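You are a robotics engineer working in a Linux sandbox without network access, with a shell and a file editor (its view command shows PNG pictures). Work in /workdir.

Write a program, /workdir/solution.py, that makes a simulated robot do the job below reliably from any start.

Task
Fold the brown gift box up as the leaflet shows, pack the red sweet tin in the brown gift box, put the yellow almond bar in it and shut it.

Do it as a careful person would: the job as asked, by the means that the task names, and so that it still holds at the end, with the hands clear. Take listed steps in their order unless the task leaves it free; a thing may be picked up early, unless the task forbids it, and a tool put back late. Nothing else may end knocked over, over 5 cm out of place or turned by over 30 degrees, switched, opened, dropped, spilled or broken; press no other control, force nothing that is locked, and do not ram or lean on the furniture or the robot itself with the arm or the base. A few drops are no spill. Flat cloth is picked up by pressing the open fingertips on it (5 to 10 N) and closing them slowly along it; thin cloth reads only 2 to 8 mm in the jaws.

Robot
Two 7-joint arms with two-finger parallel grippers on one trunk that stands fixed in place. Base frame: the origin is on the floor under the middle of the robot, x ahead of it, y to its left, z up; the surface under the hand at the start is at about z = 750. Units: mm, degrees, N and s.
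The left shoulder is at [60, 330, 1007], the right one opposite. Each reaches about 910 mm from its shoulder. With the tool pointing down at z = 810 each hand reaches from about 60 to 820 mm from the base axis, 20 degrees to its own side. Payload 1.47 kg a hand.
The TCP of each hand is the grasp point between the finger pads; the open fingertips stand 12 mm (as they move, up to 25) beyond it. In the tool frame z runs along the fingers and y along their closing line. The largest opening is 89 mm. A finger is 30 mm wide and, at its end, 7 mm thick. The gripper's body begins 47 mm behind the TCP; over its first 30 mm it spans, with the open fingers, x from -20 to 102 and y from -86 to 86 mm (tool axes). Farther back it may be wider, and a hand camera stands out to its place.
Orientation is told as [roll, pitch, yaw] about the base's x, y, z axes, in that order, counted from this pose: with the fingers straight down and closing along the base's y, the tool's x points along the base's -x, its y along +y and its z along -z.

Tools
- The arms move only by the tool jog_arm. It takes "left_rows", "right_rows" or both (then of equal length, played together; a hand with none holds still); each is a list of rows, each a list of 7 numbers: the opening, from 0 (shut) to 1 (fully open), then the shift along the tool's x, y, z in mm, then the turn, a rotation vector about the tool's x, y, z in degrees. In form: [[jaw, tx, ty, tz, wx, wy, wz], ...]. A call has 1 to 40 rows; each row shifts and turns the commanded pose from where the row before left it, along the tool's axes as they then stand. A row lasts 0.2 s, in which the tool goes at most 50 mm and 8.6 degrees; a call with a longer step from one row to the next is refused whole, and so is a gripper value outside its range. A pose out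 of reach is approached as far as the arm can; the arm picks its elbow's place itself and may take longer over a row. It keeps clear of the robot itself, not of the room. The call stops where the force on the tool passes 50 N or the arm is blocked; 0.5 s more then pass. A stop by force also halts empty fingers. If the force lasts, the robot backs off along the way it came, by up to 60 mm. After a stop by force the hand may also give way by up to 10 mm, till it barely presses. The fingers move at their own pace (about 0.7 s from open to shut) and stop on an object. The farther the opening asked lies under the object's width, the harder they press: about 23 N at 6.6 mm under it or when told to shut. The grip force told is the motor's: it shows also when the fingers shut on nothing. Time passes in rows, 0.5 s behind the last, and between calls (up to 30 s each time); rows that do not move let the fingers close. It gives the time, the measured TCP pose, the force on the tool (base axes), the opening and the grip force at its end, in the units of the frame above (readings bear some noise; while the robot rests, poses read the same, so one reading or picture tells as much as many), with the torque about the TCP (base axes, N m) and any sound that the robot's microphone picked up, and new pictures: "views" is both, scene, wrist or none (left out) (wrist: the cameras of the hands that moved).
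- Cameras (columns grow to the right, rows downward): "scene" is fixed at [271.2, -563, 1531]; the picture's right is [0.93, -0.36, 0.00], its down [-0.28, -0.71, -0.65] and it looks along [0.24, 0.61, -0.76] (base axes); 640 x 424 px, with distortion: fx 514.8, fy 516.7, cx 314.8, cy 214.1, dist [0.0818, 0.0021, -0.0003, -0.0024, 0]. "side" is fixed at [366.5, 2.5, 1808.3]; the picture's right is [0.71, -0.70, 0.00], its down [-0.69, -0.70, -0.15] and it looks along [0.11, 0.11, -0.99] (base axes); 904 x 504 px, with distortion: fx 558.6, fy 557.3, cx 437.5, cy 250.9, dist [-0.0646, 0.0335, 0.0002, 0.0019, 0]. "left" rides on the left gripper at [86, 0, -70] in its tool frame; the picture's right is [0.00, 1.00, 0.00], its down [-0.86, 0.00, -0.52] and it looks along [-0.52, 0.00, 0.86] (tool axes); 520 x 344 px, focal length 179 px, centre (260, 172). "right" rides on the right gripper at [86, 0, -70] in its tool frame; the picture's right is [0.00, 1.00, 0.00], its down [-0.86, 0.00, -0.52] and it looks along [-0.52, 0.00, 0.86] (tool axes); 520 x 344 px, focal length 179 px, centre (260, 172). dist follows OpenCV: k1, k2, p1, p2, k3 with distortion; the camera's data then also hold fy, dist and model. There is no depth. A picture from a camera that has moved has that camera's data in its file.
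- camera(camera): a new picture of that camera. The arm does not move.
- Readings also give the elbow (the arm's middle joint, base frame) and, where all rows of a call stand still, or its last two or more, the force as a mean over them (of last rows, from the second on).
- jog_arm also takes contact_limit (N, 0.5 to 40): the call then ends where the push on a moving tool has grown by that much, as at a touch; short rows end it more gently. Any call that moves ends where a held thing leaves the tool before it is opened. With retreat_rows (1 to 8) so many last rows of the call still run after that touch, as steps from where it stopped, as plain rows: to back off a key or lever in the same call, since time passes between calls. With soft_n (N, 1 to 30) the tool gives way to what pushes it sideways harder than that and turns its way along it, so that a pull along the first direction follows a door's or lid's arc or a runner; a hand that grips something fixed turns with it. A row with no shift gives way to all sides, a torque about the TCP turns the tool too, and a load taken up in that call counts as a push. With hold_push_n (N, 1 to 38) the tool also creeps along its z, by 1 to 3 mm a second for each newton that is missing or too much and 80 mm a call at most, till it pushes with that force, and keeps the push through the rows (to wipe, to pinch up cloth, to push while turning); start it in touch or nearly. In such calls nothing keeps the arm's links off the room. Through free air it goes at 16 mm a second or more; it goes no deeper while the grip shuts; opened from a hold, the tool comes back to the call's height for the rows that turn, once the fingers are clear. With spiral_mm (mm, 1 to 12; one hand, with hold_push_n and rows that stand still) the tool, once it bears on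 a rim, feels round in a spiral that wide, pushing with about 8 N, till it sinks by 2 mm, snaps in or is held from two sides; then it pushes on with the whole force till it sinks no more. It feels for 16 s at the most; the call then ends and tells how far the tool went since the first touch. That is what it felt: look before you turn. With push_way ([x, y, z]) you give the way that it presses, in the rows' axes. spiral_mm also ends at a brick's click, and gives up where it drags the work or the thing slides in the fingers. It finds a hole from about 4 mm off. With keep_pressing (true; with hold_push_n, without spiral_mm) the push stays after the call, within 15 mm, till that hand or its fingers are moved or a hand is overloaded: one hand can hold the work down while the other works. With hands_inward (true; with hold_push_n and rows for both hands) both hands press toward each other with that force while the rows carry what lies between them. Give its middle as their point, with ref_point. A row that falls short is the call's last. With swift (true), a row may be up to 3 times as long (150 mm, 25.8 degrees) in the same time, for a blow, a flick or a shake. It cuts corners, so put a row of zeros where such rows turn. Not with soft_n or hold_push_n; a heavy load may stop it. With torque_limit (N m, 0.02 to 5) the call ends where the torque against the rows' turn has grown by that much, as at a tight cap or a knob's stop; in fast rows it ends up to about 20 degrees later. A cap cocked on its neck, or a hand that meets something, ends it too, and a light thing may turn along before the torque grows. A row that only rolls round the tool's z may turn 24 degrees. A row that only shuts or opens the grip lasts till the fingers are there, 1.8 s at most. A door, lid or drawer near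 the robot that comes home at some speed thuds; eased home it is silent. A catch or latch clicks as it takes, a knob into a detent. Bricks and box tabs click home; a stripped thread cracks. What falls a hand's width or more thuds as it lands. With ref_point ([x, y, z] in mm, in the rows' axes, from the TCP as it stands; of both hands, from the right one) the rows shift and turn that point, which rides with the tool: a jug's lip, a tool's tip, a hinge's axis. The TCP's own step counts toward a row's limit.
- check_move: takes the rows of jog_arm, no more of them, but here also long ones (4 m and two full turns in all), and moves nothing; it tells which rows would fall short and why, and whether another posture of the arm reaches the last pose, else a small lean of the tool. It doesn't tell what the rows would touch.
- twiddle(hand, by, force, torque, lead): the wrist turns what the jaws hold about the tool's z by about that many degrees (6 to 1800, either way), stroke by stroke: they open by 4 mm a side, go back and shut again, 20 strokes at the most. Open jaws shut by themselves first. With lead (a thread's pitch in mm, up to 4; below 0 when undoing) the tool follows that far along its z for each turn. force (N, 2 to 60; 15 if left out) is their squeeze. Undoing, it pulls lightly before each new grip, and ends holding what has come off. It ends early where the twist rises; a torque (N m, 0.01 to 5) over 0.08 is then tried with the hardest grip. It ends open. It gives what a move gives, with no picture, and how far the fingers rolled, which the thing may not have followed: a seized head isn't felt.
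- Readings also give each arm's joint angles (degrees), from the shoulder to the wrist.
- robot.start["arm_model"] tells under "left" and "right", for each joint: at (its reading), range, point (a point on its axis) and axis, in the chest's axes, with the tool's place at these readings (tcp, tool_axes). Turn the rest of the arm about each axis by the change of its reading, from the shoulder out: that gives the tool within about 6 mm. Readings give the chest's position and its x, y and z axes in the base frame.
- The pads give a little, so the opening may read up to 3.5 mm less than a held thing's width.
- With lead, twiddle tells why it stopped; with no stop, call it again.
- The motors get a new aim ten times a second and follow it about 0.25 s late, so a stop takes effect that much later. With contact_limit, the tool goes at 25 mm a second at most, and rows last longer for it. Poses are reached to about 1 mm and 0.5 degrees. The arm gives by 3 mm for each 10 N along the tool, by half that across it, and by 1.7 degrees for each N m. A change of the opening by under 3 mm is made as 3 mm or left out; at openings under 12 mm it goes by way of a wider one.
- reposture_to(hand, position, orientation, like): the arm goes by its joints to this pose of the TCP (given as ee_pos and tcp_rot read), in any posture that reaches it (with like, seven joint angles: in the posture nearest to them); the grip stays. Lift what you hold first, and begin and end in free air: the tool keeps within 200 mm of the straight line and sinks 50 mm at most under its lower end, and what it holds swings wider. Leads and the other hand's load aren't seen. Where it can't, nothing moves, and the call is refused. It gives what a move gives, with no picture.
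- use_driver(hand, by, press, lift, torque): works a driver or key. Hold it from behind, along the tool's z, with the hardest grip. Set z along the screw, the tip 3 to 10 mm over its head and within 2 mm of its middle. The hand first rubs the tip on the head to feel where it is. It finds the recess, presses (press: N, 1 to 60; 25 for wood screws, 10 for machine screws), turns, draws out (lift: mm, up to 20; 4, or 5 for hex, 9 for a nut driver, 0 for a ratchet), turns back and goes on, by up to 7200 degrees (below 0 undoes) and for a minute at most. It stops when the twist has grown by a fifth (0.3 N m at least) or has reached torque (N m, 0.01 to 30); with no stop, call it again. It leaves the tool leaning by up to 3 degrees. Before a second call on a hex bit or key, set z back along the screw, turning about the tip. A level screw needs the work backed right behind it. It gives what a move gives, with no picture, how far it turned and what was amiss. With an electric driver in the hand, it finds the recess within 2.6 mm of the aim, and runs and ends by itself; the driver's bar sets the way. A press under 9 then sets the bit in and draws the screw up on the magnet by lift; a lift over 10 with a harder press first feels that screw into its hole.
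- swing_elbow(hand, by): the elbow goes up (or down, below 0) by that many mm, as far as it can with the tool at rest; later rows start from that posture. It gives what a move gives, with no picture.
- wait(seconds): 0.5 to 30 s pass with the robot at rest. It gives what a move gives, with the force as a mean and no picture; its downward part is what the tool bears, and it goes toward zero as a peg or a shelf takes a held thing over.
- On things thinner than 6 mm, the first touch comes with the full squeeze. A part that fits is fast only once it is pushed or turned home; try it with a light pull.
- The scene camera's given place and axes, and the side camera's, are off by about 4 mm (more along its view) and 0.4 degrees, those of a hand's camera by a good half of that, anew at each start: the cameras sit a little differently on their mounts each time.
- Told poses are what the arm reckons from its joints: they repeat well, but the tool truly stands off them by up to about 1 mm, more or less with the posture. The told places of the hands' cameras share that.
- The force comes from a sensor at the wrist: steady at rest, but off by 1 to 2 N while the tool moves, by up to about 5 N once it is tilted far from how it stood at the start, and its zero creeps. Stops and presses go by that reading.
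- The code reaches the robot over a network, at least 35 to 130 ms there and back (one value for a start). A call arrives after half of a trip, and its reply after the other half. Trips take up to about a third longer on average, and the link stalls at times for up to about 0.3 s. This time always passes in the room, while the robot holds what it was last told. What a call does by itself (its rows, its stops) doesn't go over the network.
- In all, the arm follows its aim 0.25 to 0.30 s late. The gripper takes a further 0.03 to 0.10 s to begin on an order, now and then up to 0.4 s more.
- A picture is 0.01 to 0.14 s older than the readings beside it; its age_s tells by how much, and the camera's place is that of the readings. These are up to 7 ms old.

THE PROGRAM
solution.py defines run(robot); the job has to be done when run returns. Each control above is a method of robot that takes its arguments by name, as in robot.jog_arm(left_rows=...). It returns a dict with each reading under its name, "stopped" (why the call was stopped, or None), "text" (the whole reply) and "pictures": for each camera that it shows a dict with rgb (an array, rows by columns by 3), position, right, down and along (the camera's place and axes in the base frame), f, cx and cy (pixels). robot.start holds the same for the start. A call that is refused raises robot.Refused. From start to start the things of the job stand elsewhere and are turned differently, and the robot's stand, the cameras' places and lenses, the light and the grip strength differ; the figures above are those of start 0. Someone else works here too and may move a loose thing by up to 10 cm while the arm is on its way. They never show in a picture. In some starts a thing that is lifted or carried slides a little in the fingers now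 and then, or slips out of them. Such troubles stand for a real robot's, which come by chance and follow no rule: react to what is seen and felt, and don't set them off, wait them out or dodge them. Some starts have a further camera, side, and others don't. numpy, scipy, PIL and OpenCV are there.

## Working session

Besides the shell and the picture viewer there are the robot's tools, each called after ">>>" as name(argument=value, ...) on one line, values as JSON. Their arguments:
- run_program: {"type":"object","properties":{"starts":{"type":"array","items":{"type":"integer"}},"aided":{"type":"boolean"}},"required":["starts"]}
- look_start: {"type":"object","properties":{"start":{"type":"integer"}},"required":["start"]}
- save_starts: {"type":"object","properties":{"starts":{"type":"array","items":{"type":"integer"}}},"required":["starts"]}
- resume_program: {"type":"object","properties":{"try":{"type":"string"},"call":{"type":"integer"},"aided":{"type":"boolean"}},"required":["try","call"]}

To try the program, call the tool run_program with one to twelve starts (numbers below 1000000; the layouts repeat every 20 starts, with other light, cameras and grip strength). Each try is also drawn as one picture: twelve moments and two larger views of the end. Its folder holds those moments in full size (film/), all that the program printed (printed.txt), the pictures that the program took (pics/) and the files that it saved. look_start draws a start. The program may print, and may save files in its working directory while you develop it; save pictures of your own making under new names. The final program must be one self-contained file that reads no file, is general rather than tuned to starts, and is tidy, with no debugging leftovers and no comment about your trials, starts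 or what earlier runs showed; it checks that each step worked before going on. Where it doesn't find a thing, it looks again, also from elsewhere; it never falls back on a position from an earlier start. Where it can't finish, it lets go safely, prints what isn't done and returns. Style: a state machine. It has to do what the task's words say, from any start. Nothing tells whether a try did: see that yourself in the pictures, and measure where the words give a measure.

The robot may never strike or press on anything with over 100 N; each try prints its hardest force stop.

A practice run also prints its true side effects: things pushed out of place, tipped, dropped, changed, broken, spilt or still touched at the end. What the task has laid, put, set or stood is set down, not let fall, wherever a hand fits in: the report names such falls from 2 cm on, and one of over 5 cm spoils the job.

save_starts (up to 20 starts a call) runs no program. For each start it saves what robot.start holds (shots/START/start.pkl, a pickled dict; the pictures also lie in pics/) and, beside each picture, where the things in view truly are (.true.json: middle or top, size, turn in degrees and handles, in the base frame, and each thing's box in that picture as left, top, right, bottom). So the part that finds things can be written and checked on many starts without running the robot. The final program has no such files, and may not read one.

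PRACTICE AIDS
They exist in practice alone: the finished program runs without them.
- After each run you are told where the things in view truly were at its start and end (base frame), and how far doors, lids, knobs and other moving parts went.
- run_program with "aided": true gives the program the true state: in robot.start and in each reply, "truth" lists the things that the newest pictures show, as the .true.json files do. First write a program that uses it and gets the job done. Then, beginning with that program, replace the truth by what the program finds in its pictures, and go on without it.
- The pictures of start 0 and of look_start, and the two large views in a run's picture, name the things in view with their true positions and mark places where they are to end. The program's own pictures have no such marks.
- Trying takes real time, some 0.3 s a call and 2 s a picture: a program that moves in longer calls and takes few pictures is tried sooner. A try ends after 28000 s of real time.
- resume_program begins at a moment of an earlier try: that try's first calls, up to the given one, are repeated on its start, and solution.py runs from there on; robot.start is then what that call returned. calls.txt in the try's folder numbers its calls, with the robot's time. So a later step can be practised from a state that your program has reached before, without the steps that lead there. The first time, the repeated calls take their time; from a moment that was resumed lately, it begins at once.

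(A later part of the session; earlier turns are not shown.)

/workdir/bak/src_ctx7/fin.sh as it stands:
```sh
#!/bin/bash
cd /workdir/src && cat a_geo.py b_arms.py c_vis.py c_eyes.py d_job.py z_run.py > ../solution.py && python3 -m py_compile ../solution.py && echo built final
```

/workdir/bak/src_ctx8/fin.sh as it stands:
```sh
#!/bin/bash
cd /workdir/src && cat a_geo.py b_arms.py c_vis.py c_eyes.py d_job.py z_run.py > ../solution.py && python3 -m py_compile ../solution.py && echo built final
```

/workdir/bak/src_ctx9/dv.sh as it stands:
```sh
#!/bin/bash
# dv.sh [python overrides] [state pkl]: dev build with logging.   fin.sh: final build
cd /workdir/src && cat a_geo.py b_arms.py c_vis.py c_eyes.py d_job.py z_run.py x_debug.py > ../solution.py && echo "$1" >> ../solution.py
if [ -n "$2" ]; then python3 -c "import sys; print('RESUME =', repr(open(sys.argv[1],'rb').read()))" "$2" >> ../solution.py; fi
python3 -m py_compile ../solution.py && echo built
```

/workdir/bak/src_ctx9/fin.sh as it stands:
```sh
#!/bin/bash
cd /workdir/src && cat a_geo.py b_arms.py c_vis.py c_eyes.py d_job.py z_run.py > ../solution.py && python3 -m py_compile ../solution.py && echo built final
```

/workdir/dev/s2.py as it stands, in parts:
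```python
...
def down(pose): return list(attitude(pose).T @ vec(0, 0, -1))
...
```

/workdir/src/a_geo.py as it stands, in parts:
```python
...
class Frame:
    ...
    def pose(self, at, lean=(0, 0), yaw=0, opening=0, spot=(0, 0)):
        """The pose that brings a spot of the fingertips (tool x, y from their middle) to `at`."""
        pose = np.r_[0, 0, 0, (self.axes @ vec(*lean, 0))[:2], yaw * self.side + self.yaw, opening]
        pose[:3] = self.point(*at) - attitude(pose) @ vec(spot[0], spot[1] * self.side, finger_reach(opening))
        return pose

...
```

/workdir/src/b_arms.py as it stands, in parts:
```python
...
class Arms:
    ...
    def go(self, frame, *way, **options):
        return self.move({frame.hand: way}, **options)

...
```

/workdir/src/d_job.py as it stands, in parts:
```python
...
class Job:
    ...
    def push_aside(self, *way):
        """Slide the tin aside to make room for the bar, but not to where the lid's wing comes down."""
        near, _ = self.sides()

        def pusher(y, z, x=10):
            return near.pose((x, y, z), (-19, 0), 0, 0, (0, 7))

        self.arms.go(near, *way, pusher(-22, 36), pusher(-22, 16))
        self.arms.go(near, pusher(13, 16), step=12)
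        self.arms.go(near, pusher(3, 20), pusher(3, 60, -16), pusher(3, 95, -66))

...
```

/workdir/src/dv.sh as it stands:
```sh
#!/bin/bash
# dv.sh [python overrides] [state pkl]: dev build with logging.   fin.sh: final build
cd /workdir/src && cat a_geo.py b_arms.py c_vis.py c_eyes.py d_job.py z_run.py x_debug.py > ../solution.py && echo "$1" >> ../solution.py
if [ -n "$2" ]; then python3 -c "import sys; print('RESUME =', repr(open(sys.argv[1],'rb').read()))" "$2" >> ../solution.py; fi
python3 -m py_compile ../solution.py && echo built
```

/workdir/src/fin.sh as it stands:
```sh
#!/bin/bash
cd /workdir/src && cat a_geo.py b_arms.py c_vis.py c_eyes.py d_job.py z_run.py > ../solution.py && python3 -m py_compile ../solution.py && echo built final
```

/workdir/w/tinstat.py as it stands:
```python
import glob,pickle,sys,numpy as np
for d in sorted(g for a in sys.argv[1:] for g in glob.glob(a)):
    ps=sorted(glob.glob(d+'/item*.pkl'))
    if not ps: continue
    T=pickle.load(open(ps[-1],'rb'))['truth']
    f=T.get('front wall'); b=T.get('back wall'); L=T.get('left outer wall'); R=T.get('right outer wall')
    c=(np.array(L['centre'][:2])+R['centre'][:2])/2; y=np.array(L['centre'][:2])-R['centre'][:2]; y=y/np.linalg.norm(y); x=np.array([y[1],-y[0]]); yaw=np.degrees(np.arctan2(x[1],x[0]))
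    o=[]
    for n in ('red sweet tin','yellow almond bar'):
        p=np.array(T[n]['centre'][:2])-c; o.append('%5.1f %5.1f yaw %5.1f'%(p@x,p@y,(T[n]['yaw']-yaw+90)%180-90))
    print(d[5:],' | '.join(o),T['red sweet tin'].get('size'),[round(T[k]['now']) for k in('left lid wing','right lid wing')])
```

View /workdir/w/closeup2.png

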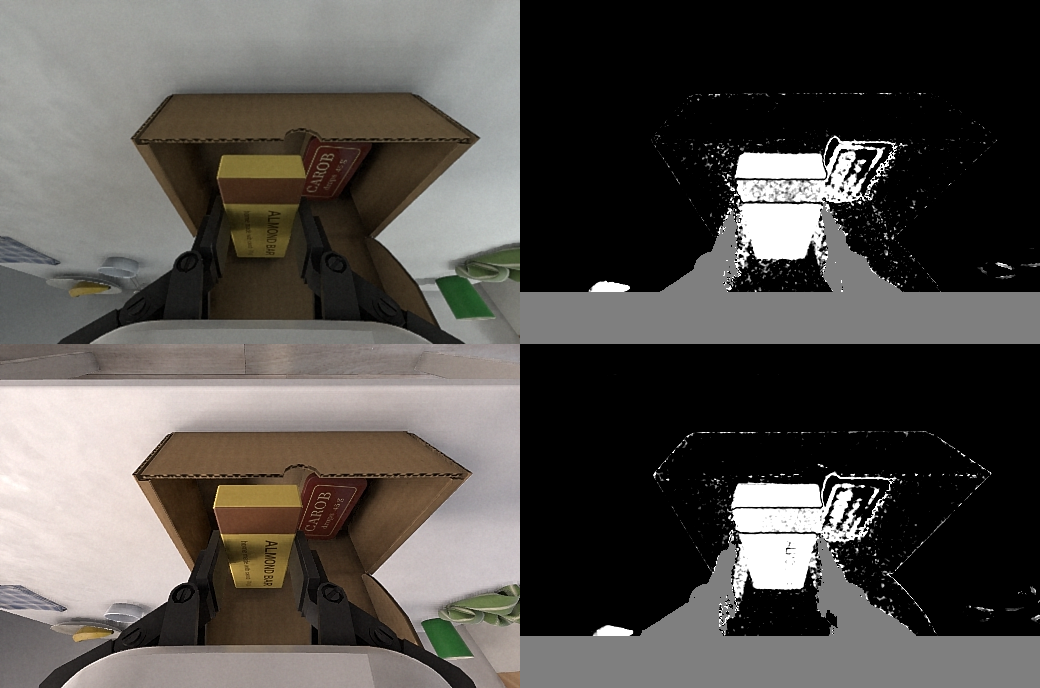

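```bash
cd /workdir; python3 - <<'E'
p='src/d_job.py'; s=open(p).read()
s=s.replace('''        """Slide the tin aside to make room for the bar, but not to where the lid's wing comes down."""''','''        """Slide the tin aside to make room for the bar, but not to where the lid's wing comes down.
        The leaning finger tapers, so it is turned a little to keep the tin square."""''')
s=s.replace("return near.pose((x, y, z), (-19, 0), 0, 0, (0, 7))","return near.pose((x, y, z), (-19, 0), 6, 0, (0, 7))")
s=s.replace("self.arms.go(near, pusher(13, 16), step=12)","self.arms.go(near, pusher(12, 16), step=12)")
open(p,'w').write(s)
E
diff bak/src_ctx9/d_job.py src/d_job.py; diff bak/src_ctx9/c_vis.py src/c_vis.py; grep -n -m1 -B1 -- "-- put_in" runs/047_start1420/log.txt; ls runs/047_start1420/state19*; cd src; ./dv.sh "" ../runs/047_start1420/state196.pkl
```

```text
582c582,583
<         """Slide the tin aside to make room for the bar, but not to where the lid's wing comes down."""
---
>         """Slide the tin aside to make room for the bar, but not to where the lid's wing comes down.
>         The leaning finger tapers, so it is turned a little to keep the tin square."""
586c587
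<             return near.pose((x, y, z), (-19, 0), 0, 0, (0, 7))
---
>             return near.pose((x, y, z), (-19, 0), 6, 0, (0, 7))
589c590
<         self.arms.go(near, pusher(13, 16), step=12)
---
>         self.arms.go(near, pusher(12, 16), step=12)
241c241
< BAR = Item('the bar', (110, 44, 18), [(17, 28), (35, 47)])
---
> BAR = Item('the bar', (110, 44, 18), [(17, 28), (35, 52)])
182-  [196] t=287.6 pick_up:1140 l:F[0 0 0]w56.0   
183:-- put_in 1
runs/047_start1420/state196.pkl
built
```

>>> resume_program(try="047_start1420", call=196, aided=true)

```text
start 1420: the program ran to its end; ended at 375 s after 62 calls; force stops 0; side effects: none; picture: runs/050_start1420/film.png
truly, at the start (base frame, mm): brown gift box middle [467.0, 54.0, 751.0], turned -83.0 degrees; red sweet tin middle [487.0, 353.0, 760.0], turned -94.0 degrees; brown gift box inside top [471.0, 54.0, 753.0], turned -83.0 degrees; yellow almond bar middle [494.0, -253.0, 759.0], turned -91.0 degrees; brown gift box left front ear middle [358.0, 165.0, 751.0], turned to -0.0 degrees (shut 90.0, open 0.0); brown gift box left outer wall middle [451.0, 183.0, 751.0], turned to 0.0 degrees (shut 90.0, open 0.0); brown gift box left wall top middle [447.0, 217.0, 751.0], turned to 0.0 degrees (shut 90.0, open 0.0); brown gift box right front ear middle [388.0, -80.0, 751.0], turned to -0.0 degrees (shut 90.0, open 0.0); brown gift box front wall middle [372.0, 42.0, 751.0], turned to 0.0 degrees (shut 90.0, open 0.0); brown gift box left inner wall middle [442.0, 251.0, 751.0], turned to 0.0 degrees (shut 90.0, open 0.0); brown gift box right outer wall middle [482.0, -75.0, 751.0], turned to 0.0 degrees (shut 90.0, open 0.0); brown gift box right wall top middle [487.0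, -110.0, 751.0], turned to 0.0 degrees (shut 90.0, open 0.0); brown gift box right inner wall middle [491.0, -144.0, 751.0], turned to 0.0 degrees (shut 90.0, open 0.0); brown gift box left back ear middle [545.0, 188.0, 751.0], turned to 0.0 degrees (shut 90.0, open 0.0); brown gift box right back ear middle [575.0, -57.0, 751.0], turned to 0.0 degrees (shut 90.0, open 0.0); brown gift box back wall middle [562.0, 65.0, 751.0], turned to -0.0 degrees (shut 90.0, open 0.0)
truly, at the end (base frame, mm): brown gift box middle [453.0, 62.0, 751.0], turned -91.0 degrees; brown gift box left wall top middle [454.0, 157.0, 814.0], turned to 90.6 degrees (shut 90.0, open 0.0); brown gift box right wall top middle [452.0, -34.0, 815.0], turned to 89.7 degrees (shut 90.0, open 0.0); brown gift box left outer wall middle [454.0, 160.0, 783.0], turned to 89.6 degrees (shut 90.0, open 0.0); brown gift box right outer wall middle [452.0, -37.0, 783.0], turned to 89.6 degrees (shut 90.0, open 0.0); brown gift box left inner wall middle [454.0, 153.0, 783.0], turned to 88.8 degrees (shut 90.0, open 0.0); brown gift box right inner wall middle [452.0, -30.0, 784.0], turned to 89.7 degrees (shut 90.0, open 0.0); brown gift box left lid wing middle [453.0, 145.0, 789.0], turned to 99.7 degrees (shut 90.0, open 0.0); brown gift box right lid wing middle [452.0, -20.0, 789.0], turned to 103.1 degrees (shut 90.0, open 0.0); brown gift box lid middle [453.0, 62.0, 812.0], turned to 91.0 degrees (shut 90.0, open 0.0); brown gift box front wall middle [388.0, 62.0, 783.0], turned to 89.3 degrees (shut 90.0, open 0.0); brown gift box tuck flap middle [391.0, 62.0, 782.0], turned to 88.6 degrees (shut 90.0, open 0.0); brown gift box back wall middle [516.0, 61.0, 783.0], turned to 91.1 degrees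 (shut 90.0, open 0.0); lid middle [785.0, 325.0, 849.0], turned -75.0 degrees; carob jar middle [785.0, 325.0, 801.0], turned -75.0 degrees; small dish middle [785.0, -295.0, 763.0], turned -90.0 degrees
truly, parts that move: brown gift box left front ear turns from 90 (shut) to 0 (open) degrees: -0 at the start, -16.5 to 165.1 on the way, 89.6 at the end; brown gift box left outer wall turns from 90 (shut) to 0 (open) degrees: 0 at the start, 0 to 90.4 on the way, 89.6 at the end; brown gift box left wall top turns from 90 (shut) to 0 (open) degrees: 0 at the start, -0.3 to 99.2 on the way, 90.6 at the end; brown gift box right front ear turns from 90 (shut) to 0 (open) degrees: -0 at the start, -16.5 to 165.8 on the way, 89.6 at the end; brown gift box front wall turns from 90 (shut) to 0 (open) degrees: 0 at the start, 0 to 142.6 on the way, 89.3 at the end; brown gift box left inner wall turns from 90 (shut) to 0 (open) degrees: 0 at the start, 0 to 110.7 on the way, 88.8 at the end; brown gift box right outer wall turns from 90 (shut) to 0 (open) degrees: 0 at the start, 0 to 90.4 on the way, 89.6 at the end; brown gift box right wall top turns from 90 (shut) to 0 (open) degrees: 0 at the start, 0 to 93.9 on the way, 89.7 at the end
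The box is folded, packed and shut.
```

```bash
cd /workdir; python3 w/tinstat.py 'runs/047_start1420' 'runs/050_*'; grep "push_aside\|STOP" runs/050_start1420/log.txt | cut -c1-110; cd src; ./fin.sh; cd ..; awk 'length>120' solution.py | wc -l; grep -c "pickle\|truth\|open(" solution.py; cp solution.py bak/final_v3.py
```

```text
047_start1420  12.6  42.6 yaw  -6.4 |   3.2 -24.5 yaw   0.6 [92.0, 56.0, 20.0] [100, 103]
050_start1420  11.6  43.6 yaw  -3.4 |   2.2 -24.5 yaw   0.6 [92.0, 56.0, 20.0] [100, 103]
  [8] t=299.5 put_in:1166 l:F[-1 0 0]w56.0 tin[462 74 763 179  0] STOP stopped in row 3 (left hand): the force
  [10] t=302.1 push_aside:1187 l:F[-1 0 0]w0.0   
  [11] t=303.3 push_aside:1188 l:F[-1 0 0]w0.0 tin[465 105 763 176  0]  
  [12] t=304.9 push_aside:1189 l:F[-1 0 0]w0.0   
  [36] t=341.2 put_in:1166 r:F[-1 0 1]w43.9 bar[455 37 762  0  0] STOP stopped in row 3 (right hand): the forc
built final
0
0
```

```bash
cd /workdir; sed -i 's/self.arms.go(near, pusher(12, 16), step=12)/self.arms.go(near, pusher(10, 16), step=12)/' src/d_job.py; cd src; ./fin.sh; cd ..; cp solution.py bak/final_v3.py; diff bak/final_v2.py solution.py
```

```text
built final
532c532
< BAR = Item('the bar', (110, 44, 18), [(17, 28), (35, 47)])
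---
> BAR = Item('the bar', (110, 44, 18), [(17, 28), (35, 52)])
1180c1180,1181
<         """Slide the tin aside to make room for the bar, but not to where the lid's wing comes down."""
---
>         """Slide the tin aside to make room for the bar, but not to where the lid's wing comes down.
>         The leaning finger tapers, so it is turned a little to keep the tin square."""
1184c1185
<             return near.pose((x, y, z), (-19, 0), 0, 0, (0, 7))
---
>             return near.pose((x, y, z), (-19, 0), 6, 0, (0, 7))
1187c1188
<         self.arms.go(near, pusher(13, 16), step=12)
---
>         self.arms.go(near, pusher(10, 16), step=12)
```

>>> run_program(starts=[1504,1525,1546,1567,1588,1609,1630,1651,1683,1719], aided=false)

```text
start 1504: the program ran to its end; ended at 368 s after 260 calls; force stops 0; side effects: none; picture: runs/051_start1504/film.png
truly, at the start (base frame, mm): brown gift box middle [516.0, -102.0, 751.0], turned -74.0 degrees; red sweet tin middle [535.0, 204.0, 760.0], turned -77.0 degrees; brown gift box inside top [520.0, -101.0, 753.0], turned -74.0 degrees; yellow almond bar middle [542.0, -405.0, 759.0], turned -89.0 degrees; brown gift box right front ear middle [459.0, -247.0, 751.0], turned to -0.0 degrees (shut 90.0, open 0.0); brown gift box right wall top middle [561.0, -261.0, 751.0], turned to 0.0 degrees (shut 90.0, open 0.0); brown gift box right inner wall middle [570.0, -294.0, 751.0], turned to 0.0 degrees (shut 90.0, open 0.0); brown gift box left inner wall middle [463.0, 89.0, 751.0], turned to 0.0 degrees (shut 90.0, open 0.0); brown gift box right outer wall middle [551.0, -228.0, 751.0], turned to 0.0 degrees (shut 90.0, open 0.0); brown gift box left wall top middle [472.0, 56.0, 751.0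], turned to 0.0 degrees (shut 90.0, open 0.0); brown gift box left front ear middle [392.0, -9.0, 751.0], turned to -0.0 degrees (shut 90.0, open 0.0); brown gift box front wall middle [425.0, -128.0, 751.0], turned to 0.0 degrees (shut 90.0, open 0.0); brown gift box left outer wall middle [482.0, 23.0, 751.0], turned to 0.0 degrees (shut 90.0, open 0.0); brown gift box left back ear middle [574.0, 42.0, 751.0], turned to 0.0 degrees (shut 90.0, open 0.0); brown gift box right back ear middle [640.0, -196.0, 751.0], turned to 0.0 degrees (shut 90.0, open 0.0)
truly, at the end (base frame, mm): brown gift box middle [474.0, -107.0, 751.0], turned -91.0 degrees; brown gift box left wall top middle [475.0, -12.0, 815.0], turned to 88.5 degrees (shut 90.0, open 0.0); brown gift box right wall top middle [473.0, -203.0, 814.0], turned to 90.5 degrees (shut 90.0, open 0.0); brown gift box left outer wall middle [475.0, -9.0, 783.0], turned to 89.6 degrees (shut 90.0, open 0.0); brown gift box right outer wall middle [473.0, -206.0, 783.0], turned to 89.6 degrees (shut 90.0, open 0.0); brown gift box left inner wall middle [475.0, -16.0, 784.0], turned to 90.8 degrees (shut 90.0, open 0.0); brown gift box right inner wall middle [473.0, -199.0, 783.0], turned to 88.8 degrees (shut 90.0, open 0.0); brown gift box left lid wing middle [474.0, -26.0, 789.0], turned to 103.1 degrees (shut 90.0, open 0.0); brown gift box right lid wing middle [473.0, -190.0, 789.0], turned to 99.8 degrees (shut 90.0, open 0.0); brown gift box lid middle [474.0, -107.0, 812.0], turned to 91.0 degrees (shut 90.0, open 0.0); brown gift box front wall middle [409.0, -107.0, 783.0], turned to 89.2 degrees (shut 90.0, open 0.0); brown gift box tuck flap middle [412.0, -107.0, 782.0], turned to 88.6 degrees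 (shut 90.0, open 0.0); brown gift box back wall middle [537.0, -108.0, 783.0], turned to 91.1 degrees (shut 90.0, open 0.0); lid middle [835.0, 175.0, 849.0], turned -75.0 degrees; carob jar middle [835.0, 175.0, 801.0], turned -75.0 degrees; small dish middle [835.0, -445.0, 763.0], turned -90.0 degrees
truly, parts that move: brown gift box right front ear turns from 90 (shut) to 0 (open) degrees: -0 at the start, -26.2 to 163.9 on the way, 89.6 at the end; brown gift box right wall top turns from 90 (shut) to 0 (open) degrees: 0 at the start, -0.3 to 99.3 on the way, 90.5 at the end; brown gift box right inner wall turns from 90 (shut) to 0 (open) degrees: 0 at the start, 0 to 108.4 on the way, 88.8 at the end; brown gift box left inner wall turns from 90 (shut) to 0 (open) degrees: 0 at the start, 0 to 109.9 on the way, 90.8 at the end; brown gift box right outer wall turns from 90 (shut) to 0 (open) degrees: 0 at the start, 0 to 90.4 on the way, 89.6 at the end; brown gift box left wall top turns from 90 (shut) to 0 (open) degrees: 0 at the start, 0 to 93.3 on the way, 88.5 at the end; brown gift box left front ear turns from 90 (shut) to 0 (open) degrees: -0 at the start, -26.2 to 167.2 on the way, 89.6 at the end; brown gift box front wall turns from 90 (shut) to 0 (open) degrees: 0 at the start, 0 to 146.3 on the way, 89.2 at the end
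The box is folded, packed and shut.

start 1525: the program ran to its end; ended at 421 s after 279 calls; force stops 0; side effects: none; picture: runs/051_start1525/film.png
truly, at the start (base frame, mm): brown gift box middle [483.0, 132.0, 751.0], turned -86.0 degrees; red sweet tin middle [499.0, 417.0, 760.0], turned -103.0 degrees; brown gift box inside top [487.0, 132.0, 753.0], turned -86.0 degrees; yellow almond bar middle [493.0, -209.0, 759.0], turned -91.0 degrees; brown gift box right inner wall middle [498.0, -66.0, 751.0], turned to 0.0 degrees (shut 90.0, open 0.0); brown gift box right wall top middle [495.0, -32.0, 751.0], turned to 0.0 degrees (shut 90.0, open 0.0); brown gift box right outer wall middle [493.0, 3.0, 751.0], turned to 0.0 degrees (shut 90.0, open 0.0); brown gift box right front ear middle [398.0, 2.0, 751.0], turned to -0.0 degrees (shut 90.0, open 0.0); brown gift box left inner wall middle [468.0, 331.0, 751.0], turned to 0.0 degrees (shut 90.0, open 0.0); brown gift box left wall top middle [471.0, 297.0, 751.0], turned to 0.0 degrees (shut 90.0, open 0.0); brown gift box left outer wall middle [473.0, 262.0, 751.0], turned to 0.0 degrees (shut 90.0, open 0.0); brown gift box left front ear middle [380.0, 248.0, 751.0], turned to -0.0 degrees (shut 90.0, open 0.0); brown gift box right back ear middle [586.0, 16.0, 751.0], turned to 0.0 degrees (shut 90.0, open 0.0); brown gift box left back ear middle [568.0, 262.0, 751.0], turned to 0.0 degrees (shut 90.0, open 0.0); brown gift box front wall middle [388.0, 125.0, 751.0], turned to 0.0 degrees (shut 90.0, open 0.0); brown gift box back wall middle [578.0, 139.0, 751.0], turned to -0.0 degrees (shut 90.0, open 0.0)
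truly, at the end (base frame, mm): brown gift box middle [461.0, 140.0, 751.0], turned -90.0 degrees; brown gift box left wall top middle [461.0, 235.0, 814.0], turned to 91.5 degrees (shut 90.0, open 0.0); brown gift box right wall top middle [460.0, 45.0, 814.0], turned to 90.9 degrees (shut 90.0, open 0.0); brown gift box left outer wall middle [461.0, 239.0, 783.0], turned to 89.6 degrees (shut 90.0, open 0.0); brown gift box right outer wall middle [460.0, 41.0, 783.0], turned to 89.6 degrees (shut 90.0, open 0.0); brown gift box left inner wall middle [461.0, 231.0, 783.0], turned to 87.8 degrees (shut 90.0, open 0.0); brown gift box right inner wall middle [460.0, 49.0, 783.0], turned to 88.5 degrees (shut 90.0, open 0.0); brown gift box left lid wing middle [461.0, 223.0, 789.0], turned to 100.0 degrees (shut 90.0, open 0.0); brown gift box right lid wing middle [460.0, 58.0, 789.0], turned to 103.1 degrees (shut 90.0, open 0.0); brown gift box lid middle [461.0, 140.0, 812.0], turned to 90.9 degrees (shut 90.0, open 0.0); brown gift box front wall middle [396.0, 140.0, 783.0], turned to 89.2 degrees (shut 90.0, open 0.0); brown gift box tuck flap middle [399.0, 140.0, 782.0], turned to 88.7 degrees (shut 90.0, open 0.0); brown gift box back wall middle [524.0, 140.0, 783.0], turned to 91.2 degrees (shut 90.0, open 0.0); lid middle [785.0, 375.0, 849.0], turned -75.0 degrees; carob jar middle [785.0, 375.0, 801.0], turned -75.0 degrees; small dish middle [785.0, -245.0, 763.0], turned -90.0 degrees
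truly, parts that move: brown gift box right inner wall turns from 90 (shut) to 0 (open) degrees: 0 at the start, 0 to 109.2 on the way, 88.5 at the end; brown gift box right wall top turns from 90 (shut) to 0 (open) degrees: 0 at the start, 0 to 98.1 on the way, 90.9 at the end; brown gift box right outer wall turns from 90 (shut) to 0 (open) degrees: 0 at the start, 0 to 90.4 on the way, 89.6 at the end; brown gift box right front ear turns from 90 (shut) to 0 (open) degrees: -0 at the start, -27.9 to 164.8 on the way, 89.6 at the end; brown gift box left inner wall turns from 90 (shut) to 0 (open) degrees: 0 at the start, 0 to 110 on the way, 87.8 at the end; brown gift box left wall top turns from 90 (shut) to 0 (open) degrees: 0 at the start, -0.3 to 99.3 on the way, 91.5 at the end; brown gift box left outer wall turns from 90 (shut) to 0 (open) degrees: 0 at the start, 0 to 90.4 on the way, 89.6 at the end; brown gift box left front ear turns from 90 (shut) to 0 (open) degrees: -0 at the start, -27.9 to 163.3 on the way, 89.6 at the end
While trying to pack the tin and the bar: a thing slipped out of the fingers.
The box is folded, packed and shut.

start 1546: the program ran to its end; ended at 372 s after 258 calls; force stops 0; side effects: none; picture: runs/051_start1546/film.png
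truly, at the start (base frame, mm): brown gift box middle [464.0, 3.0, 751.0], turned -81.0 degrees; red sweet tin middle [501.0, 302.0, 760.0], turned -87.0 degrees; brown gift box inside top [468.0, 4.0, 753.0], turned -81.0 degrees; yellow almond bar middle [509.0, -314.0, 759.0], turned -100.0 degrees; brown gift box left inner wall middle [432.0, 200.0, 751.0], turned to 0.0 degrees (shut 90.0, open 0.0); brown gift box left wall top middle [438.0, 166.0, 751.0], turned to 0.0 degrees (shut 90.0, open 0.0); brown gift box right inner wall middle [496.0, -193.0, 751.0], turned to 0.0 degrees (shut 90.0, open 0.0); brown gift box left outer wall middle [443.0, 132.0, 751.0], turned to 0.0 degrees (shut 90.0, open 0.0); brown gift box right wall top middle [490.0, -159.0, 751.0], turned to 0.0 degrees (shut 90.0, open 0.0); brown gift box left front ear middle [351.0, 110.0, 751.0], turned to -0.0 degrees (shut 90.0, open 0.0); brown gift box left back ear middle [537.0, 140.0, 751.0], turned to 0.0 degrees (shut 90.0, open 0.0); brown gift box right outer wall middle [485.0, -125.0, 751.0], turned to 0.0 degrees (shut 90.0, open 0.0); brown gift box right back ear middle [577.0, -104.0, 751.0], turned to 0.0 degrees (shut 90.0, open 0.0); brown gift box right front ear middle [391.0, -134.0, 751.0], turned to -0.0 degrees (shut 90.0, open 0.0); brown gift box front wall middle [370.0, -12.0, 751.0], turned to 0.0 degrees (shut 90.0, open 0.0); brown gift box back wall middle [558.0, 19.0, 751.0], turned to -0.0 degrees (shut 90.0, open 0.0)
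truly, at the end (base frame, mm): brown gift box middle [449.0, 14.0, 751.0], turned -89.0 degrees; brown gift box left wall top middle [447.0, 109.0, 814.0], turned to 91.8 degrees (shut 90.0, open 0.0); brown gift box right wall top middle [451.0, -81.0, 814.0], turned to 90.9 degrees (shut 90.0, open 0.0); brown gift box left outer wall middle [447.0, 113.0, 783.0], turned to 89.6 degrees (shut 90.0, open 0.0); brown gift box right outer wall middle [451.0, -85.0, 783.0], turned to 89.6 degrees (shut 90.0, open 0.0); brown gift box left inner wall middle [447.0, 105.0, 783.0], turned to 87.6 degrees (shut 90.0, open 0.0); brown gift box left lid wing middle [447.0, 97.0, 789.0], turned to 99.9 degrees (shut 90.0, open 0.0); brown gift box right inner wall middle [451.0, -77.0, 783.0], turned to 88.4 degrees (shut 90.0, open 0.0); brown gift box right lid wing middle [450.0, -68.0, 789.0], turned to 103.1 degrees (shut 90.0, open 0.0); brown gift box lid middle [449.0, 14.0, 812.0], turned to 91.0 degrees (shut 90.0, open 0.0); brown gift box front wall middle [385.0, 13.0, 783.0], turned to 89.3 degrees (shut 90.0, open 0.0); brown gift box tuck flap middle [388.0, 13.0, 782.0], turned to 88.6 degrees (shut 90.0, open 0.0); brown gift box back wall middle [512.0, 15.0, 783.0], turned to 91.1 degrees (shut 90.0, open 0.0); lid middle [785.0, 275.0, 849.0], turned -75.0 degrees; carob jar middle [785.0, 275.0, 801.0], turned -75.0 degrees; small dish middle [785.0, -345.0, 763.0], turned -90.0 degrees
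truly, parts that move: brown gift box left inner wall turns from 90 (shut) to 0 (open) degrees: 0 at the start, 0 to 109.2 on the way, 87.6 at the end; brown gift box left wall top turns from 90 (shut) to 0 (open) degrees: 0 at the start, -0.3 to 99.1 on the way, 91.8 at the end; brown gift box right inner wall turns from 90 (shut) to 0 (open) degrees: 0 at the start, 0 to 108.1 on the way, 88.4 at the end; brown gift box left outer wall turns from 90 (shut) to 0 (open) degrees: 0 at the start, 0 to 90.4 on the way, 89.6 at the end; brown gift box right wall top turns from 90 (shut) to 0 (open) degrees: 0 at the start, 0 to 98.7 on the way, 90.9 at the end; brown gift box left front ear turns from 90 (shut) to 0 (open) degrees: -0 at the start, -16.3 to 166.6 on the way, 89.6 at the end; brown gift box left back ear turns from 90 (shut) to 0 (open) degrees: 0 at the start, -78.5 to 156.1 on the way, 89.6 at the end; brown gift box right outer wall turns from 90 (shut) to 0 (open) degrees: 0 at the start, 0 to 90.4 on the way, 89.6 at the end
The box is folded, packed and shut.

start 1567: the program ran to its end; ended at 373 s after 262 calls; force stops 0; side effects: none; picture: runs/051_start1567/film.png
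truly, at the start (base frame, mm): brown gift box middle [520.0, -35.0, 751.0], turned -89.0 degrees; red sweet tin middle [553.0, 251.0, 760.0], turned -95.0 degrees; brown gift box inside top [524.0, -35.0, 753.0], turned -89.0 degrees; yellow almond bar middle [556.0, -364.0, 759.0], turned -81.0 degrees; brown gift box left front ear middle [424.0, 87.0, 751.0], turned to -0.0 degrees (shut 90.0, open 0.0); brown gift box left wall top middle [517.0, 130.0, 751.0], turned to 0.0 degrees (shut 90.0, open 0.0); brown gift box left inner wall middle [517.0, 164.0, 751.0], turned to 0.0 degrees (shut 90.0, open 0.0); brown gift box left outer wall middle [518.0, 95.0, 751.0], turned to 0.0 degrees (shut 90.0, open 0.0); brown gift box left back ear middle [612.0, 91.0, 751.0], turned to 0.0 degrees (shut 90.0, open 0.0); brown gift box front wall middle [425.0, -36.0, 751.0], turned to 0.0 degrees (shut 90.0, open 0.0); brown gift box back wall middle [616.0, -33.0, 751.0], turned to -0.0 degrees (shut 90.0, open 0.0); brown gift box left lid wing middle [709.0, 79.0, 751.0], turned to 0.0 degrees (shut 90.0, open 0.0); brown gift box right front ear middle [428.0, -160.0, 751.0], turned to -0.0 degrees (shut 90.0, open 0.0); brown gift box right outer wall middle [523.0, -165.0, 751.0], turned to 0.0 degrees (shut 90.0, open 0.0); brown gift box lid middle [710.0, -31.0, 751.0], turned to -0.0 degrees (shut 90.0, open 0.0); lid middle [835.0, 225.0, 849.0], turned -75.0 degrees
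truly, at the end (base frame, mm): brown gift box middle [474.0, -33.0, 751.0], turned -91.0 degrees; brown gift box left wall top middle [476.0, 62.0, 814.0], turned to 90.7 degrees (shut 90.0, open 0.0); brown gift box right wall top middle [473.0, -129.0, 814.0], turned to 91.3 degrees (shut 90.0, open 0.0); brown gift box left outer wall middle [476.0, 65.0, 783.0], turned to 89.6 degrees (shut 90.0, open 0.0); brown gift box left inner wall middle [476.0, 58.0, 783.0], turned to 88.6 degrees (shut 90.0, open 0.0); brown gift box left lid wing middle [475.0, 48.0, 789.0], turned to 103.0 degrees (shut 90.0, open 0.0); brown gift box right outer wall middle [473.0, -132.0, 783.0], turned to 89.6 degrees (shut 90.0, open 0.0); brown gift box right inner wall middle [473.0, -125.0, 783.0], turned to 88.1 degrees (shut 90.0, open 0.0); brown gift box right lid wing middle [473.0, -116.0, 789.0], turned to 99.7 degrees (shut 90.0, open 0.0); brown gift box lid middle [475.0, -33.0, 812.0], turned to 90.9 degrees (shut 90.0, open 0.0); brown gift box front wall middle [410.0, -32.0, 783.0], turned to 89.2 degrees (shut 90.0, open 0.0); brown gift box tuck flap middle [413.0, -32.0, 782.0], turned to 88.7 degrees (shut 90.0, open 0.0); brown gift box back wall middle [538.0, -34.0, 783.0], turned to 91.2 degrees (shut 90.0, open 0.0); lid middle [835.0, 225.0, 849.0], turned -75.0 degrees; carob jar middle [835.0, 225.0, 801.0], turned -75.0 degrees; small dish middle [835.0, -395.0, 763.0], turned -90.0 degrees
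truly, parts that move: brown gift box left front ear turns from 90 (shut) to 0 (open) degrees: -0 at the start, -15.5 to 165.7 on the way, 89.6 at the end; brown gift box left wall top turns from 90 (shut) to 0 (open) degrees: 0 at the start, 0 to 94.3 on the way, 90.7 at the end; brown gift box left inner wall turns from 90 (shut) to 0 (open) degrees: 0 at the start, 0 to 108.9 on the way, 88.6 at the end; brown gift box left outer wall turns from 90 (shut) to 0 (open) degrees: 0 at the start, 0 to 90.4 on the way, 89.6 at the end; brown gift box left back ear turns from 90 (shut) to 0 (open) degrees: 0 at the start, -78.5 to 155 on the way, 89.5 at the end; brown gift box front wall turns from 90 (shut) to 0 (open) degrees: 0 at the start, 0 to 142.6 on the way, 89.2 at the end; brown gift box back wall turns from 90 (shut) to 0 (open) degrees: -0 at the start, -0 to 162.5 on the way, 91.2 at the end; brown gift box left lid wing turns from 90 (shut) to 0 (open) degrees: 0 at the start, 0 to 172 on the way, 103 at the end
The box is folded, packed and shut.

start 1588: the program ran to its end; ended at 394 s after 262 calls; force stops 0; side effects: none; picture: runs/051_start1588/film.png
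truly, at the start (base frame, mm): brown gift box middle [567.0, 109.0, 751.0], turned -93.0 degrees; red sweet tin middle [599.0, 398.0, 760.0], turned -89.0 degrees; brown gift box inside top [571.0, 109.0, 753.0], turned -93.0 degrees; yellow almond bar middle [596.0, -207.0, 759.0], turned -94.0 degrees; napkin middle [811.0, -477.0, 752.0], its own corners [[739.0, -391.0, 751.0], [736.0, -403.0, 752.0], [744.0, -400.0, 753.0], [746.0, -400.0, 755.0]], 27% lying open
truly, at the end (base frame, mm): brown gift box left wall top middle [500.0, 211.0, 814.0], turned to 91.2 degrees (shut 90.0, open 0.0); brown gift box right wall top middle [512.0, 21.0, 814.0], turned to 91.2 degrees (shut 90.0, open 0.0); brown gift box left outer wall middle [500.0, 215.0, 783.0], turned to 89.6 degrees (shut 90.0, open 0.0); brown gift box right outer wall middle [512.0, 18.0, 783.0], turned to 89.6 degrees (shut 90.0, open 0.0); brown gift box left inner wall middle [501.0, 208.0, 783.0], turned to 88.1 degrees (shut 90.0, open 0.0); brown gift box right inner wall middle [512.0, 25.0, 783.0], turned to 88.1 degrees (shut 90.0, open 0.0); brown gift box left lid wing middle [501.0, 199.0, 789.0], turned to 100.2 degrees (shut 90.0, open 0.0); brown gift box right lid wing middle [511.0, 35.0, 789.0], turned to 103.1 degrees (shut 90.0, open 0.0); brown gift box lid middle [506.0, 116.0, 812.0], turned to 91.0 degrees (shut 90.0, open 0.0); brown gift box front wall middle [442.0, 112.0, 783.0], turned to 89.2 degrees (shut 90.0, open 0.0); brown gift box tuck flap middle [445.0, 113.0, 782.0], turned to 88.6 degrees (shut 90.0, open 0.0); brown gift box back wall middle [569.0, 120.0, 783.0], turned to 91.1 degrees (shut 90.0, open 0.0); small dish middle [885.0, -245.0, 763.0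], turned -90.0 degrees; lid middle [885.0, 375.0, 849.0], turned -75.0 degrees
truly, parts that move: brown gift box left front ear turns from 90 (shut) to 0 (open) degrees: -0 at the start, -15 to 165.1 on the way, 89.6 at the end; brown gift box front wall turns from 90 (shut) to 0 (open) degrees: 0 at the start, 0 to 142.3 on the way, 89.2 at the end; brown gift box left outer wall turns from 90 (shut) to 0 (open) degrees: 0 at the start, -0.1 to 90.4 on the way, 89.6 at the end; brown gift box left wall top turns from 90 (shut) to 0 (open) degrees: 0 at the start, -0.3 to 99.3 on the way, 91.2 at the end; brown gift box left inner wall turns from 90 (shut) to 0 (open) degrees: 0 at the start, 0 to 110.2 on the way, 88.1 at the end; brown gift box right front ear turns from 90 (shut) to 0 (open) degrees: -0 at the start, -15 to 165.6 on the way, 89.6 at the end; brown gift box left back ear turns from 90 (shut) to 0 (open) degrees: 0 at the start, -78.1 to 157.9 on the way, 89.6 at the end; brown gift box back wall turns from 90 (shut) to 0 (open) degrees: -0 at the start, -0 to 162.4 on the way, 91.1 at the end
The box is folded, packed and shut.

start 1609: the program ran to its end; ended at 376 s after 258 calls; force stops 0; side effects: none; picture: runs/051_start1609/film.png
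truly, at the start (base frame, mm): brown gift box middle [524.0, 8.0, 751.0], turned -107.0 degrees; red sweet tin middle [544.0, 300.0, 760.0], turned -79.0 degrees; brown gift box inside top [528.0, 7.0, 753.0], turned -107.0 degrees; yellow almond bar middle [556.0, -309.0, 759.0], turned -92.0 degrees; brown gift box right inner wall middle [465.0, -182.0, 751.0], turned to 0.0 degrees (shut 90.0, open 0.0); brown gift box right wall top middle [475.0, -149.0, 751.0], turned to 0.0 degrees (shut 90.0, open 0.0); brown gift box right outer wall middle [485.0, -116.0, 751.0], turned to 0.0 degrees (shut 90.0, open 0.0); brown gift box right front ear middle [397.0, -82.0, 751.0], turned to -0.0 degrees (shut 90.0, open 0.0); brown gift box right back ear middle [577.0, -138.0, 751.0], turned to 0.0 degrees (shut 90.0, open 0.0); brown gift box left front ear middle [472.0, 154.0, 751.0], turned to -0.0 degrees (shut 90.0, open 0.0); brown gift box front wall middle [433.0, 37.0, 751.0], turned to 0.0 degrees (shut 90.0, open 0.0); brown gift box left outer wall middle [563.0, 132.0, 751.0], turned to 0.0 degrees (shut 90.0, open 0.0); brown gift box back wall middle [616.0, -21.0, 751.0], turned to -0.0 degrees (shut 90.0, open 0.0); brown gift box left wall top middle [574.0, 165.0, 751.0], turned to 0.0 degrees (shut 90.0, open 0.0); brown gift box right lid wing middle [673.0, -155.0, 751.0], turned to 0.0 degrees (shut 90.0, open 0.0); brown gift box left inner wall middle [584.0, 198.0, 751.0], turned to 0.0 degrees (shut 90.0, open 0.0)
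truly, at the end (base frame, mm): brown gift box middle [478.0, 25.0, 751.0], turned -91.0 degrees; brown gift box left wall top middle [480.0, 120.0, 814.0], turned to 91.4 degrees (shut 90.0, open 0.0); brown gift box right wall top middle [476.0, -70.0, 815.0], turned to 89.1 degrees (shut 90.0, open 0.0); brown gift box left outer wall middle [480.0, 124.0, 783.0], turned to 89.6 degrees (shut 90.0, open 0.0); brown gift box right outer wall middle [476.0, -73.0, 783.0], turned to 89.6 degrees (shut 90.0, open 0.0); brown gift box left inner wall middle [480.0, 116.0, 783.0], turned to 88.0 degrees (shut 90.0, open 0.0); brown gift box right inner wall middle [476.0, -66.0, 784.0], turned to 90.2 degrees (shut 90.0, open 0.0); brown gift box left lid wing middle [480.0, 108.0, 789.0], turned to 99.8 degrees (shut 90.0, open 0.0); brown gift box right lid wing middle [476.0, -57.0, 789.0], turned to 103.1 degrees (shut 90.0, open 0.0); brown gift box lid middle [478.0, 25.0, 812.0], turned to 91.0 degrees (shut 90.0, open 0.0); brown gift box front wall middle [414.0, 27.0, 783.0], turned to 89.2 degrees (shut 90.0, open 0.0); brown gift box tuck flap middle [417.0, 26.0, 782.0], turned to 88.6 degrees (shut 90.0, open 0.0); brown gift box back wall middle [541.0, 24.0, 783.0], turned to 91.2 degrees (shut 90.0, open 0.0); lid middle [835.0, 275.0, 849.0], turned -75.0 degrees; carob jar middle [835.0, 275.0, 801.0], turned -75.0 degrees; small dish middle [835.0, -345.0, 763.0], turned -90.0 degrees
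truly, parts that move: brown gift box right inner wall turns from 90 (shut) to 0 (open) degrees: 0 at the start, 0 to 109.5 on the way, 90.2 at the end; brown gift box right wall top turns from 90 (shut) to 0 (open) degrees: 0 at the start, -0.1 to 92.2 on the way, 89.1 at the end; brown gift box right outer wall turns from 90 (shut) to 0 (open) degrees: 0 at the start, 0 to 90.4 on the way, 89.6 at the end; brown gift box right front ear turns from 90 (shut) to 0 (open) degrees: -0 at the start, -17.2 to 163.4 on the way, 89.6 at the end; brown gift box right back ear turns from 90 (shut) to 0 (open) degrees: 0 at the start, -78.3 to 156.9 on the way, 89.6 at the end; brown gift box left front ear turns from 90 (shut) to 0 (open) degrees: -0 at the start, -17.2 to 162.5 on the way, 89.6 at the end; brown gift box front wall turns from 90 (shut) to 0 (open) degrees: 0 at the start, 0 to 143.1 on the way, 89.2 at the end; brown gift box left outer wall turns from 90 (shut) to 0 (open) degrees: 0 at the start, 0 to 90.4 on the way, 89.6 at the end
The box is folded, packed and shut.

start 1630: the program ran to its end; ended at 366 s after 258 calls; force stops 0; side effects: none; picture: runs/051_start1630/film.png
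truly, at the start (base frame, mm): brown gift box middle [515.0, 51.0, 751.0], turned -79.0 degrees; red sweet tin middle [558.0, 355.0, 760.0], turned -79.0 degrees; brown gift box inside top [518.0, 52.0, 753.0], turned -79.0 degrees; yellow almond bar middle [543.0, -265.0, 759.0], turned -83.0 degrees; brown gift box right front ear middle [446.0, -88.0, 751.0], turned to -0.0 degrees (shut 90.0, open 0.0); brown gift box right wall top middle [547.0, -110.0, 751.0], turned to 0.0 degrees (shut 90.0, open 0.0); brown gift box right inner wall middle [553.0, -144.0, 751.0], turned to 0.0 degrees (shut 90.0, open 0.0); brown gift box right outer wall middle [540.0, -76.0, 751.0], turned to 0.0 degrees (shut 90.0, open 0.0); brown gift box left inner wall middle [476.0, 247.0, 751.0], turned to 0.0 degrees (shut 90.0, open 0.0); brown gift box left front ear middle [398.0, 154.0, 751.0], turned to -0.0 degrees (shut 90.0, open 0.0); brown gift box left wall top middle [482.0, 213.0, 751.0], turned to 0.0 degrees (shut 90.0, open 0.0); brown gift box left outer wall middle [489.0, 179.0, 751.0], turned to 0.0 degrees (shut 90.0, open 0.0); brown gift box front wall middle [421.0, 33.0, 751.0], turned to 0.0 degrees (shut 90.0, open 0.0); brown gift box right back ear middle [631.0, -51.0, 751.0], turned to 0.0 degrees (shut 90.0, open 0.0); brown gift box left back ear middle [583.0, 191.0, 751.0], turned to 0.0 degrees (shut 90.0, open 0.0); brown gift box back wall middle [608.0, 70.0, 751.0], turned to -0.0 degrees (shut 90.0, open 0.0)
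truly, at the end (base frame, mm): brown gift box left wall top middle [483.0, 162.0, 814.0], turned to 91.0 degrees (shut 90.0, open 0.0); brown gift box right wall top middle [479.0, -29.0, 815.0], turned to 88.8 degrees (shut 90.0, open 0.0); brown gift box left outer wall middle [484.0, 165.0, 783.0], turned to 89.6 degrees (shut 90.0, open 0.0); brown gift box right outer wall middle [479.0, -32.0, 783.0], turned to 89.6 degrees (shut 90.0, open 0.0); brown gift box left inner wall middle [483.0, 158.0, 783.0], turned to 88.4 degrees (shut 90.0, open 0.0); brown gift box right inner wall middle [479.0, -25.0, 784.0], turned to 90.5 degrees (shut 90.0, open 0.0); brown gift box left lid wing middle [483.0, 150.0, 789.0], turned to 99.9 degrees (shut 90.0, open 0.0); brown gift box right lid wing middle [479.0, -15.0, 789.0], turned to 103.1 degrees (shut 90.0, open 0.0); brown gift box lid middle [481.0, 67.0, 812.0], turned to 90.9 degrees (shut 90.0, open 0.0); brown gift box front wall middle [417.0, 68.0, 783.0], turned to 89.2 degrees (shut 90.0, open 0.0); brown gift box tuck flap middle [420.0, 68.0, 782.0], turned to 88.7 degrees (shut 90.0, open 0.0); brown gift box back wall middle [545.0, 65.0, 783.0], turned to 91.2 degrees (shut 90.0, open 0.0); lid middle [835.0, 325.0, 849.0], turned -75.0 degrees; carob jar middle [835.0, 325.0, 801.0], turned -75.0 degrees; small dish middle [835.0, -295.0, 763.0], turned -90.0 degrees; green napkin middle [785.0, 607.0, 768.0], its own corners [[673.0, 655.0, 754.0], [724.0, 582.0, 751.0], [826.0, 607.0, 751.0], [783.0, 721.0, 752.0]], 22% lying open
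truly, parts that move: brown gift box right front ear turns from 90 (shut) to 0 (open) degrees: -0 at the start, -24 to 164.5 on the way, 89.6 at the end; brown gift box right wall top turns from 90 (shut) to 0 (open) degrees: 0 at the start, 0 to 92 on the way, 88.8 at the end; brown gift box right inner wall turns from 90 (shut) to 0 (open) degrees: 0 at the start, 0 to 109.2 on the way, 90.5 at the end; brown gift box right outer wall turns from 90 (shut) to 0 (open) degrees: 0 at the start, 0 to 90.4 on the way, 89.6 at the end; brown gift box left inner wall turns from 90 (shut) to 0 (open) degrees: 0 at the start, 0 to 108.6 on the way, 88.4 at the end; brown gift box left front ear turns from 90 (shut) to 0 (open) degrees: -0 at the start, -24 to 163.9 on the way, 89.6 at the end; brown gift box left wall top turns from 90 (shut) to 0 (open) degrees: 0 at the start, -0.3 to 99 on the way, 91 at the end; brown gift box left outer wall turns from 90 (shut) to 0 (open) degrees: 0 at the start, 0 to 90.4 on the way, 89.6 at the end
The box is folded, packed and shut.

start 1651: the program ran to its end; ended at 362 s after 257 calls; force stops 0; side effects: none; picture: runs/051_start1651/film.png
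truly, at the start (base frame, mm): brown gift box middle [474.0, 49.0, 751.0], turned -89.0 degrees; red sweet tin middle [510.0, 358.0, 760.0], turned -81.0 degrees; brown gift box inside top [478.0, 49.0, 753.0], turned -89.0 degrees; yellow almond bar middle [483.0, -257.0, 759.0], turned -83.0 degrees; brown gift box left front ear middle [377.0, 170.0, 751.0], turned to -0.0 degrees (shut 90.0, open 0.0); brown gift box left wall top middle [470.0, 213.0, 751.0], turned to 0.0 degrees (shut 90.0, open 0.0); brown gift box left outer wall middle [471.0, 179.0, 751.0], turned to 0.0 degrees (shut 90.0, open 0.0); brown gift box left inner wall middle [469.0, 248.0, 751.0], turned to 0.0 degrees (shut 90.0, open 0.0); brown gift box right inner wall middle [480.0, -150.0, 751.0], turned to 0.0 degrees (shut 90.0, open 0.0); brown gift box left back ear middle [565.0, 175.0, 751.0], turned to 0.0 degrees (shut 90.0, open 0.0); brown gift box right wall top middle [479.0, -116.0, 751.0], turned to 0.0 degrees (shut 90.0, open 0.0); brown gift box front wall middle [379.0, 46.0, 751.0], turned to 0.0 degrees (shut 90.0, open 0.0); brown gift box right outer wall middle [478.0, -81.0, 751.0], turned to 0.0 degrees (shut 90.0, open 0.0); brown gift box right front ear middle [383.0, -77.0, 751.0], turned to -0.0 degrees (shut 90.0, open 0.0); brown gift box back wall middle [570.0, 51.0, 751.0], turned to -0.0 degrees (shut 90.0, open 0.0); brown gift box right back ear middle [572.0, -73.0, 751.0], turned to 0.0 degrees (shut 90.0, open 0.0)
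truly, at the end (base frame, mm): brown gift box middle [448.0, 54.0, 751.0], turned -93.0 degrees; brown gift box left wall top middle [452.0, 149.0, 814.0], turned to 91.9 degrees (shut 90.0, open 0.0); brown gift box right wall top middle [444.0, -41.0, 815.0], turned to 89.0 degrees (shut 90.0, open 0.0); brown gift box left outer wall middle [452.0, 153.0, 783.0], turned to 89.6 degrees (shut 90.0, open 0.0); brown gift box right outer wall middle [444.0, -44.0, 783.0], turned to 89.6 degrees (shut 90.0, open 0.0); brown gift box left inner wall middle [452.0, 145.0, 783.0], turned to 87.4 degrees (shut 90.0, open 0.0); brown gift box right inner wall middle [444.0, -37.0, 784.0], turned to 90.4 degrees (shut 90.0, open 0.0); brown gift box left lid wing middle [451.0, 137.0, 789.0], turned to 99.9 degrees (shut 90.0, open 0.0); brown gift box right lid wing middle [444.0, -27.0, 789.0], turned to 103.0 degrees (shut 90.0, open 0.0); brown gift box lid middle [448.0, 54.0, 812.0], turned to 90.9 degrees (shut 90.0, open 0.0); brown gift box front wall middle [384.0, 57.0, 783.0], turned to 89.2 degrees (shut 90.0, open 0.0); brown gift box tuck flap middle [387.0, 57.0, 782.0], turned to 88.7 degrees (shut 90.0, open 0.0); brown gift box back wall middle [511.0, 51.0, 783.0], turned to 91.2 degrees (shut 90.0, open 0.0); lid middle [785.0, 325.0, 849.0], turned -75.0 degrees; carob jar middle [785.0, 325.0, 801.0], turned -75.0 degrees; small dish middle [785.0, -295.0, 763.0], turned -90.0 degrees
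truly, parts that move: brown gift box left front ear turns from 90 (shut) to 0 (open) degrees: -0 at the start, -16.2 to 164 on the way, 89.6 at the end; brown gift box left wall top turns from 90 (shut) to 0 (open) degrees: 0 at the start, -0.3 to 99.2 on the way, 91.9 at the end; brown gift box left outer wall turns from 90 (shut) to 0 (open) degrees: 0 at the start, 0 to 90.4 on the way, 89.6 at the end; brown gift box left inner wall turns from 90 (shut) to 0 (open) degrees: 0 at the start, 0 to 109.3 on the way, 87.4 at the end; brown gift box right inner wall turns from 90 (shut) to 0 (open) degrees: 0 at the start, 0 to 109.4 on the way, 90.4 at the end; brown gift box left back ear turns from 90 (shut) to 0 (open) degrees: 0 at the start, -78.1 to 158.3 on the way, 89.6 at the end; brown gift box right wall top turns from 90 (shut) to 0 (open) degrees: 0 at the start, 0 to 90 on the way, 89 at the end; brown gift box front wall turns from 90 (shut) to 0 (open) degrees: 0 at the start, 0 to 142.6 on the way, 89.2 at the end
The box is folded, packed and shut.

start 1683: the program ran to its end; ended at 410 s after 295 calls; force stops 0; side effects: none; picture: runs/051_start1683/film.png
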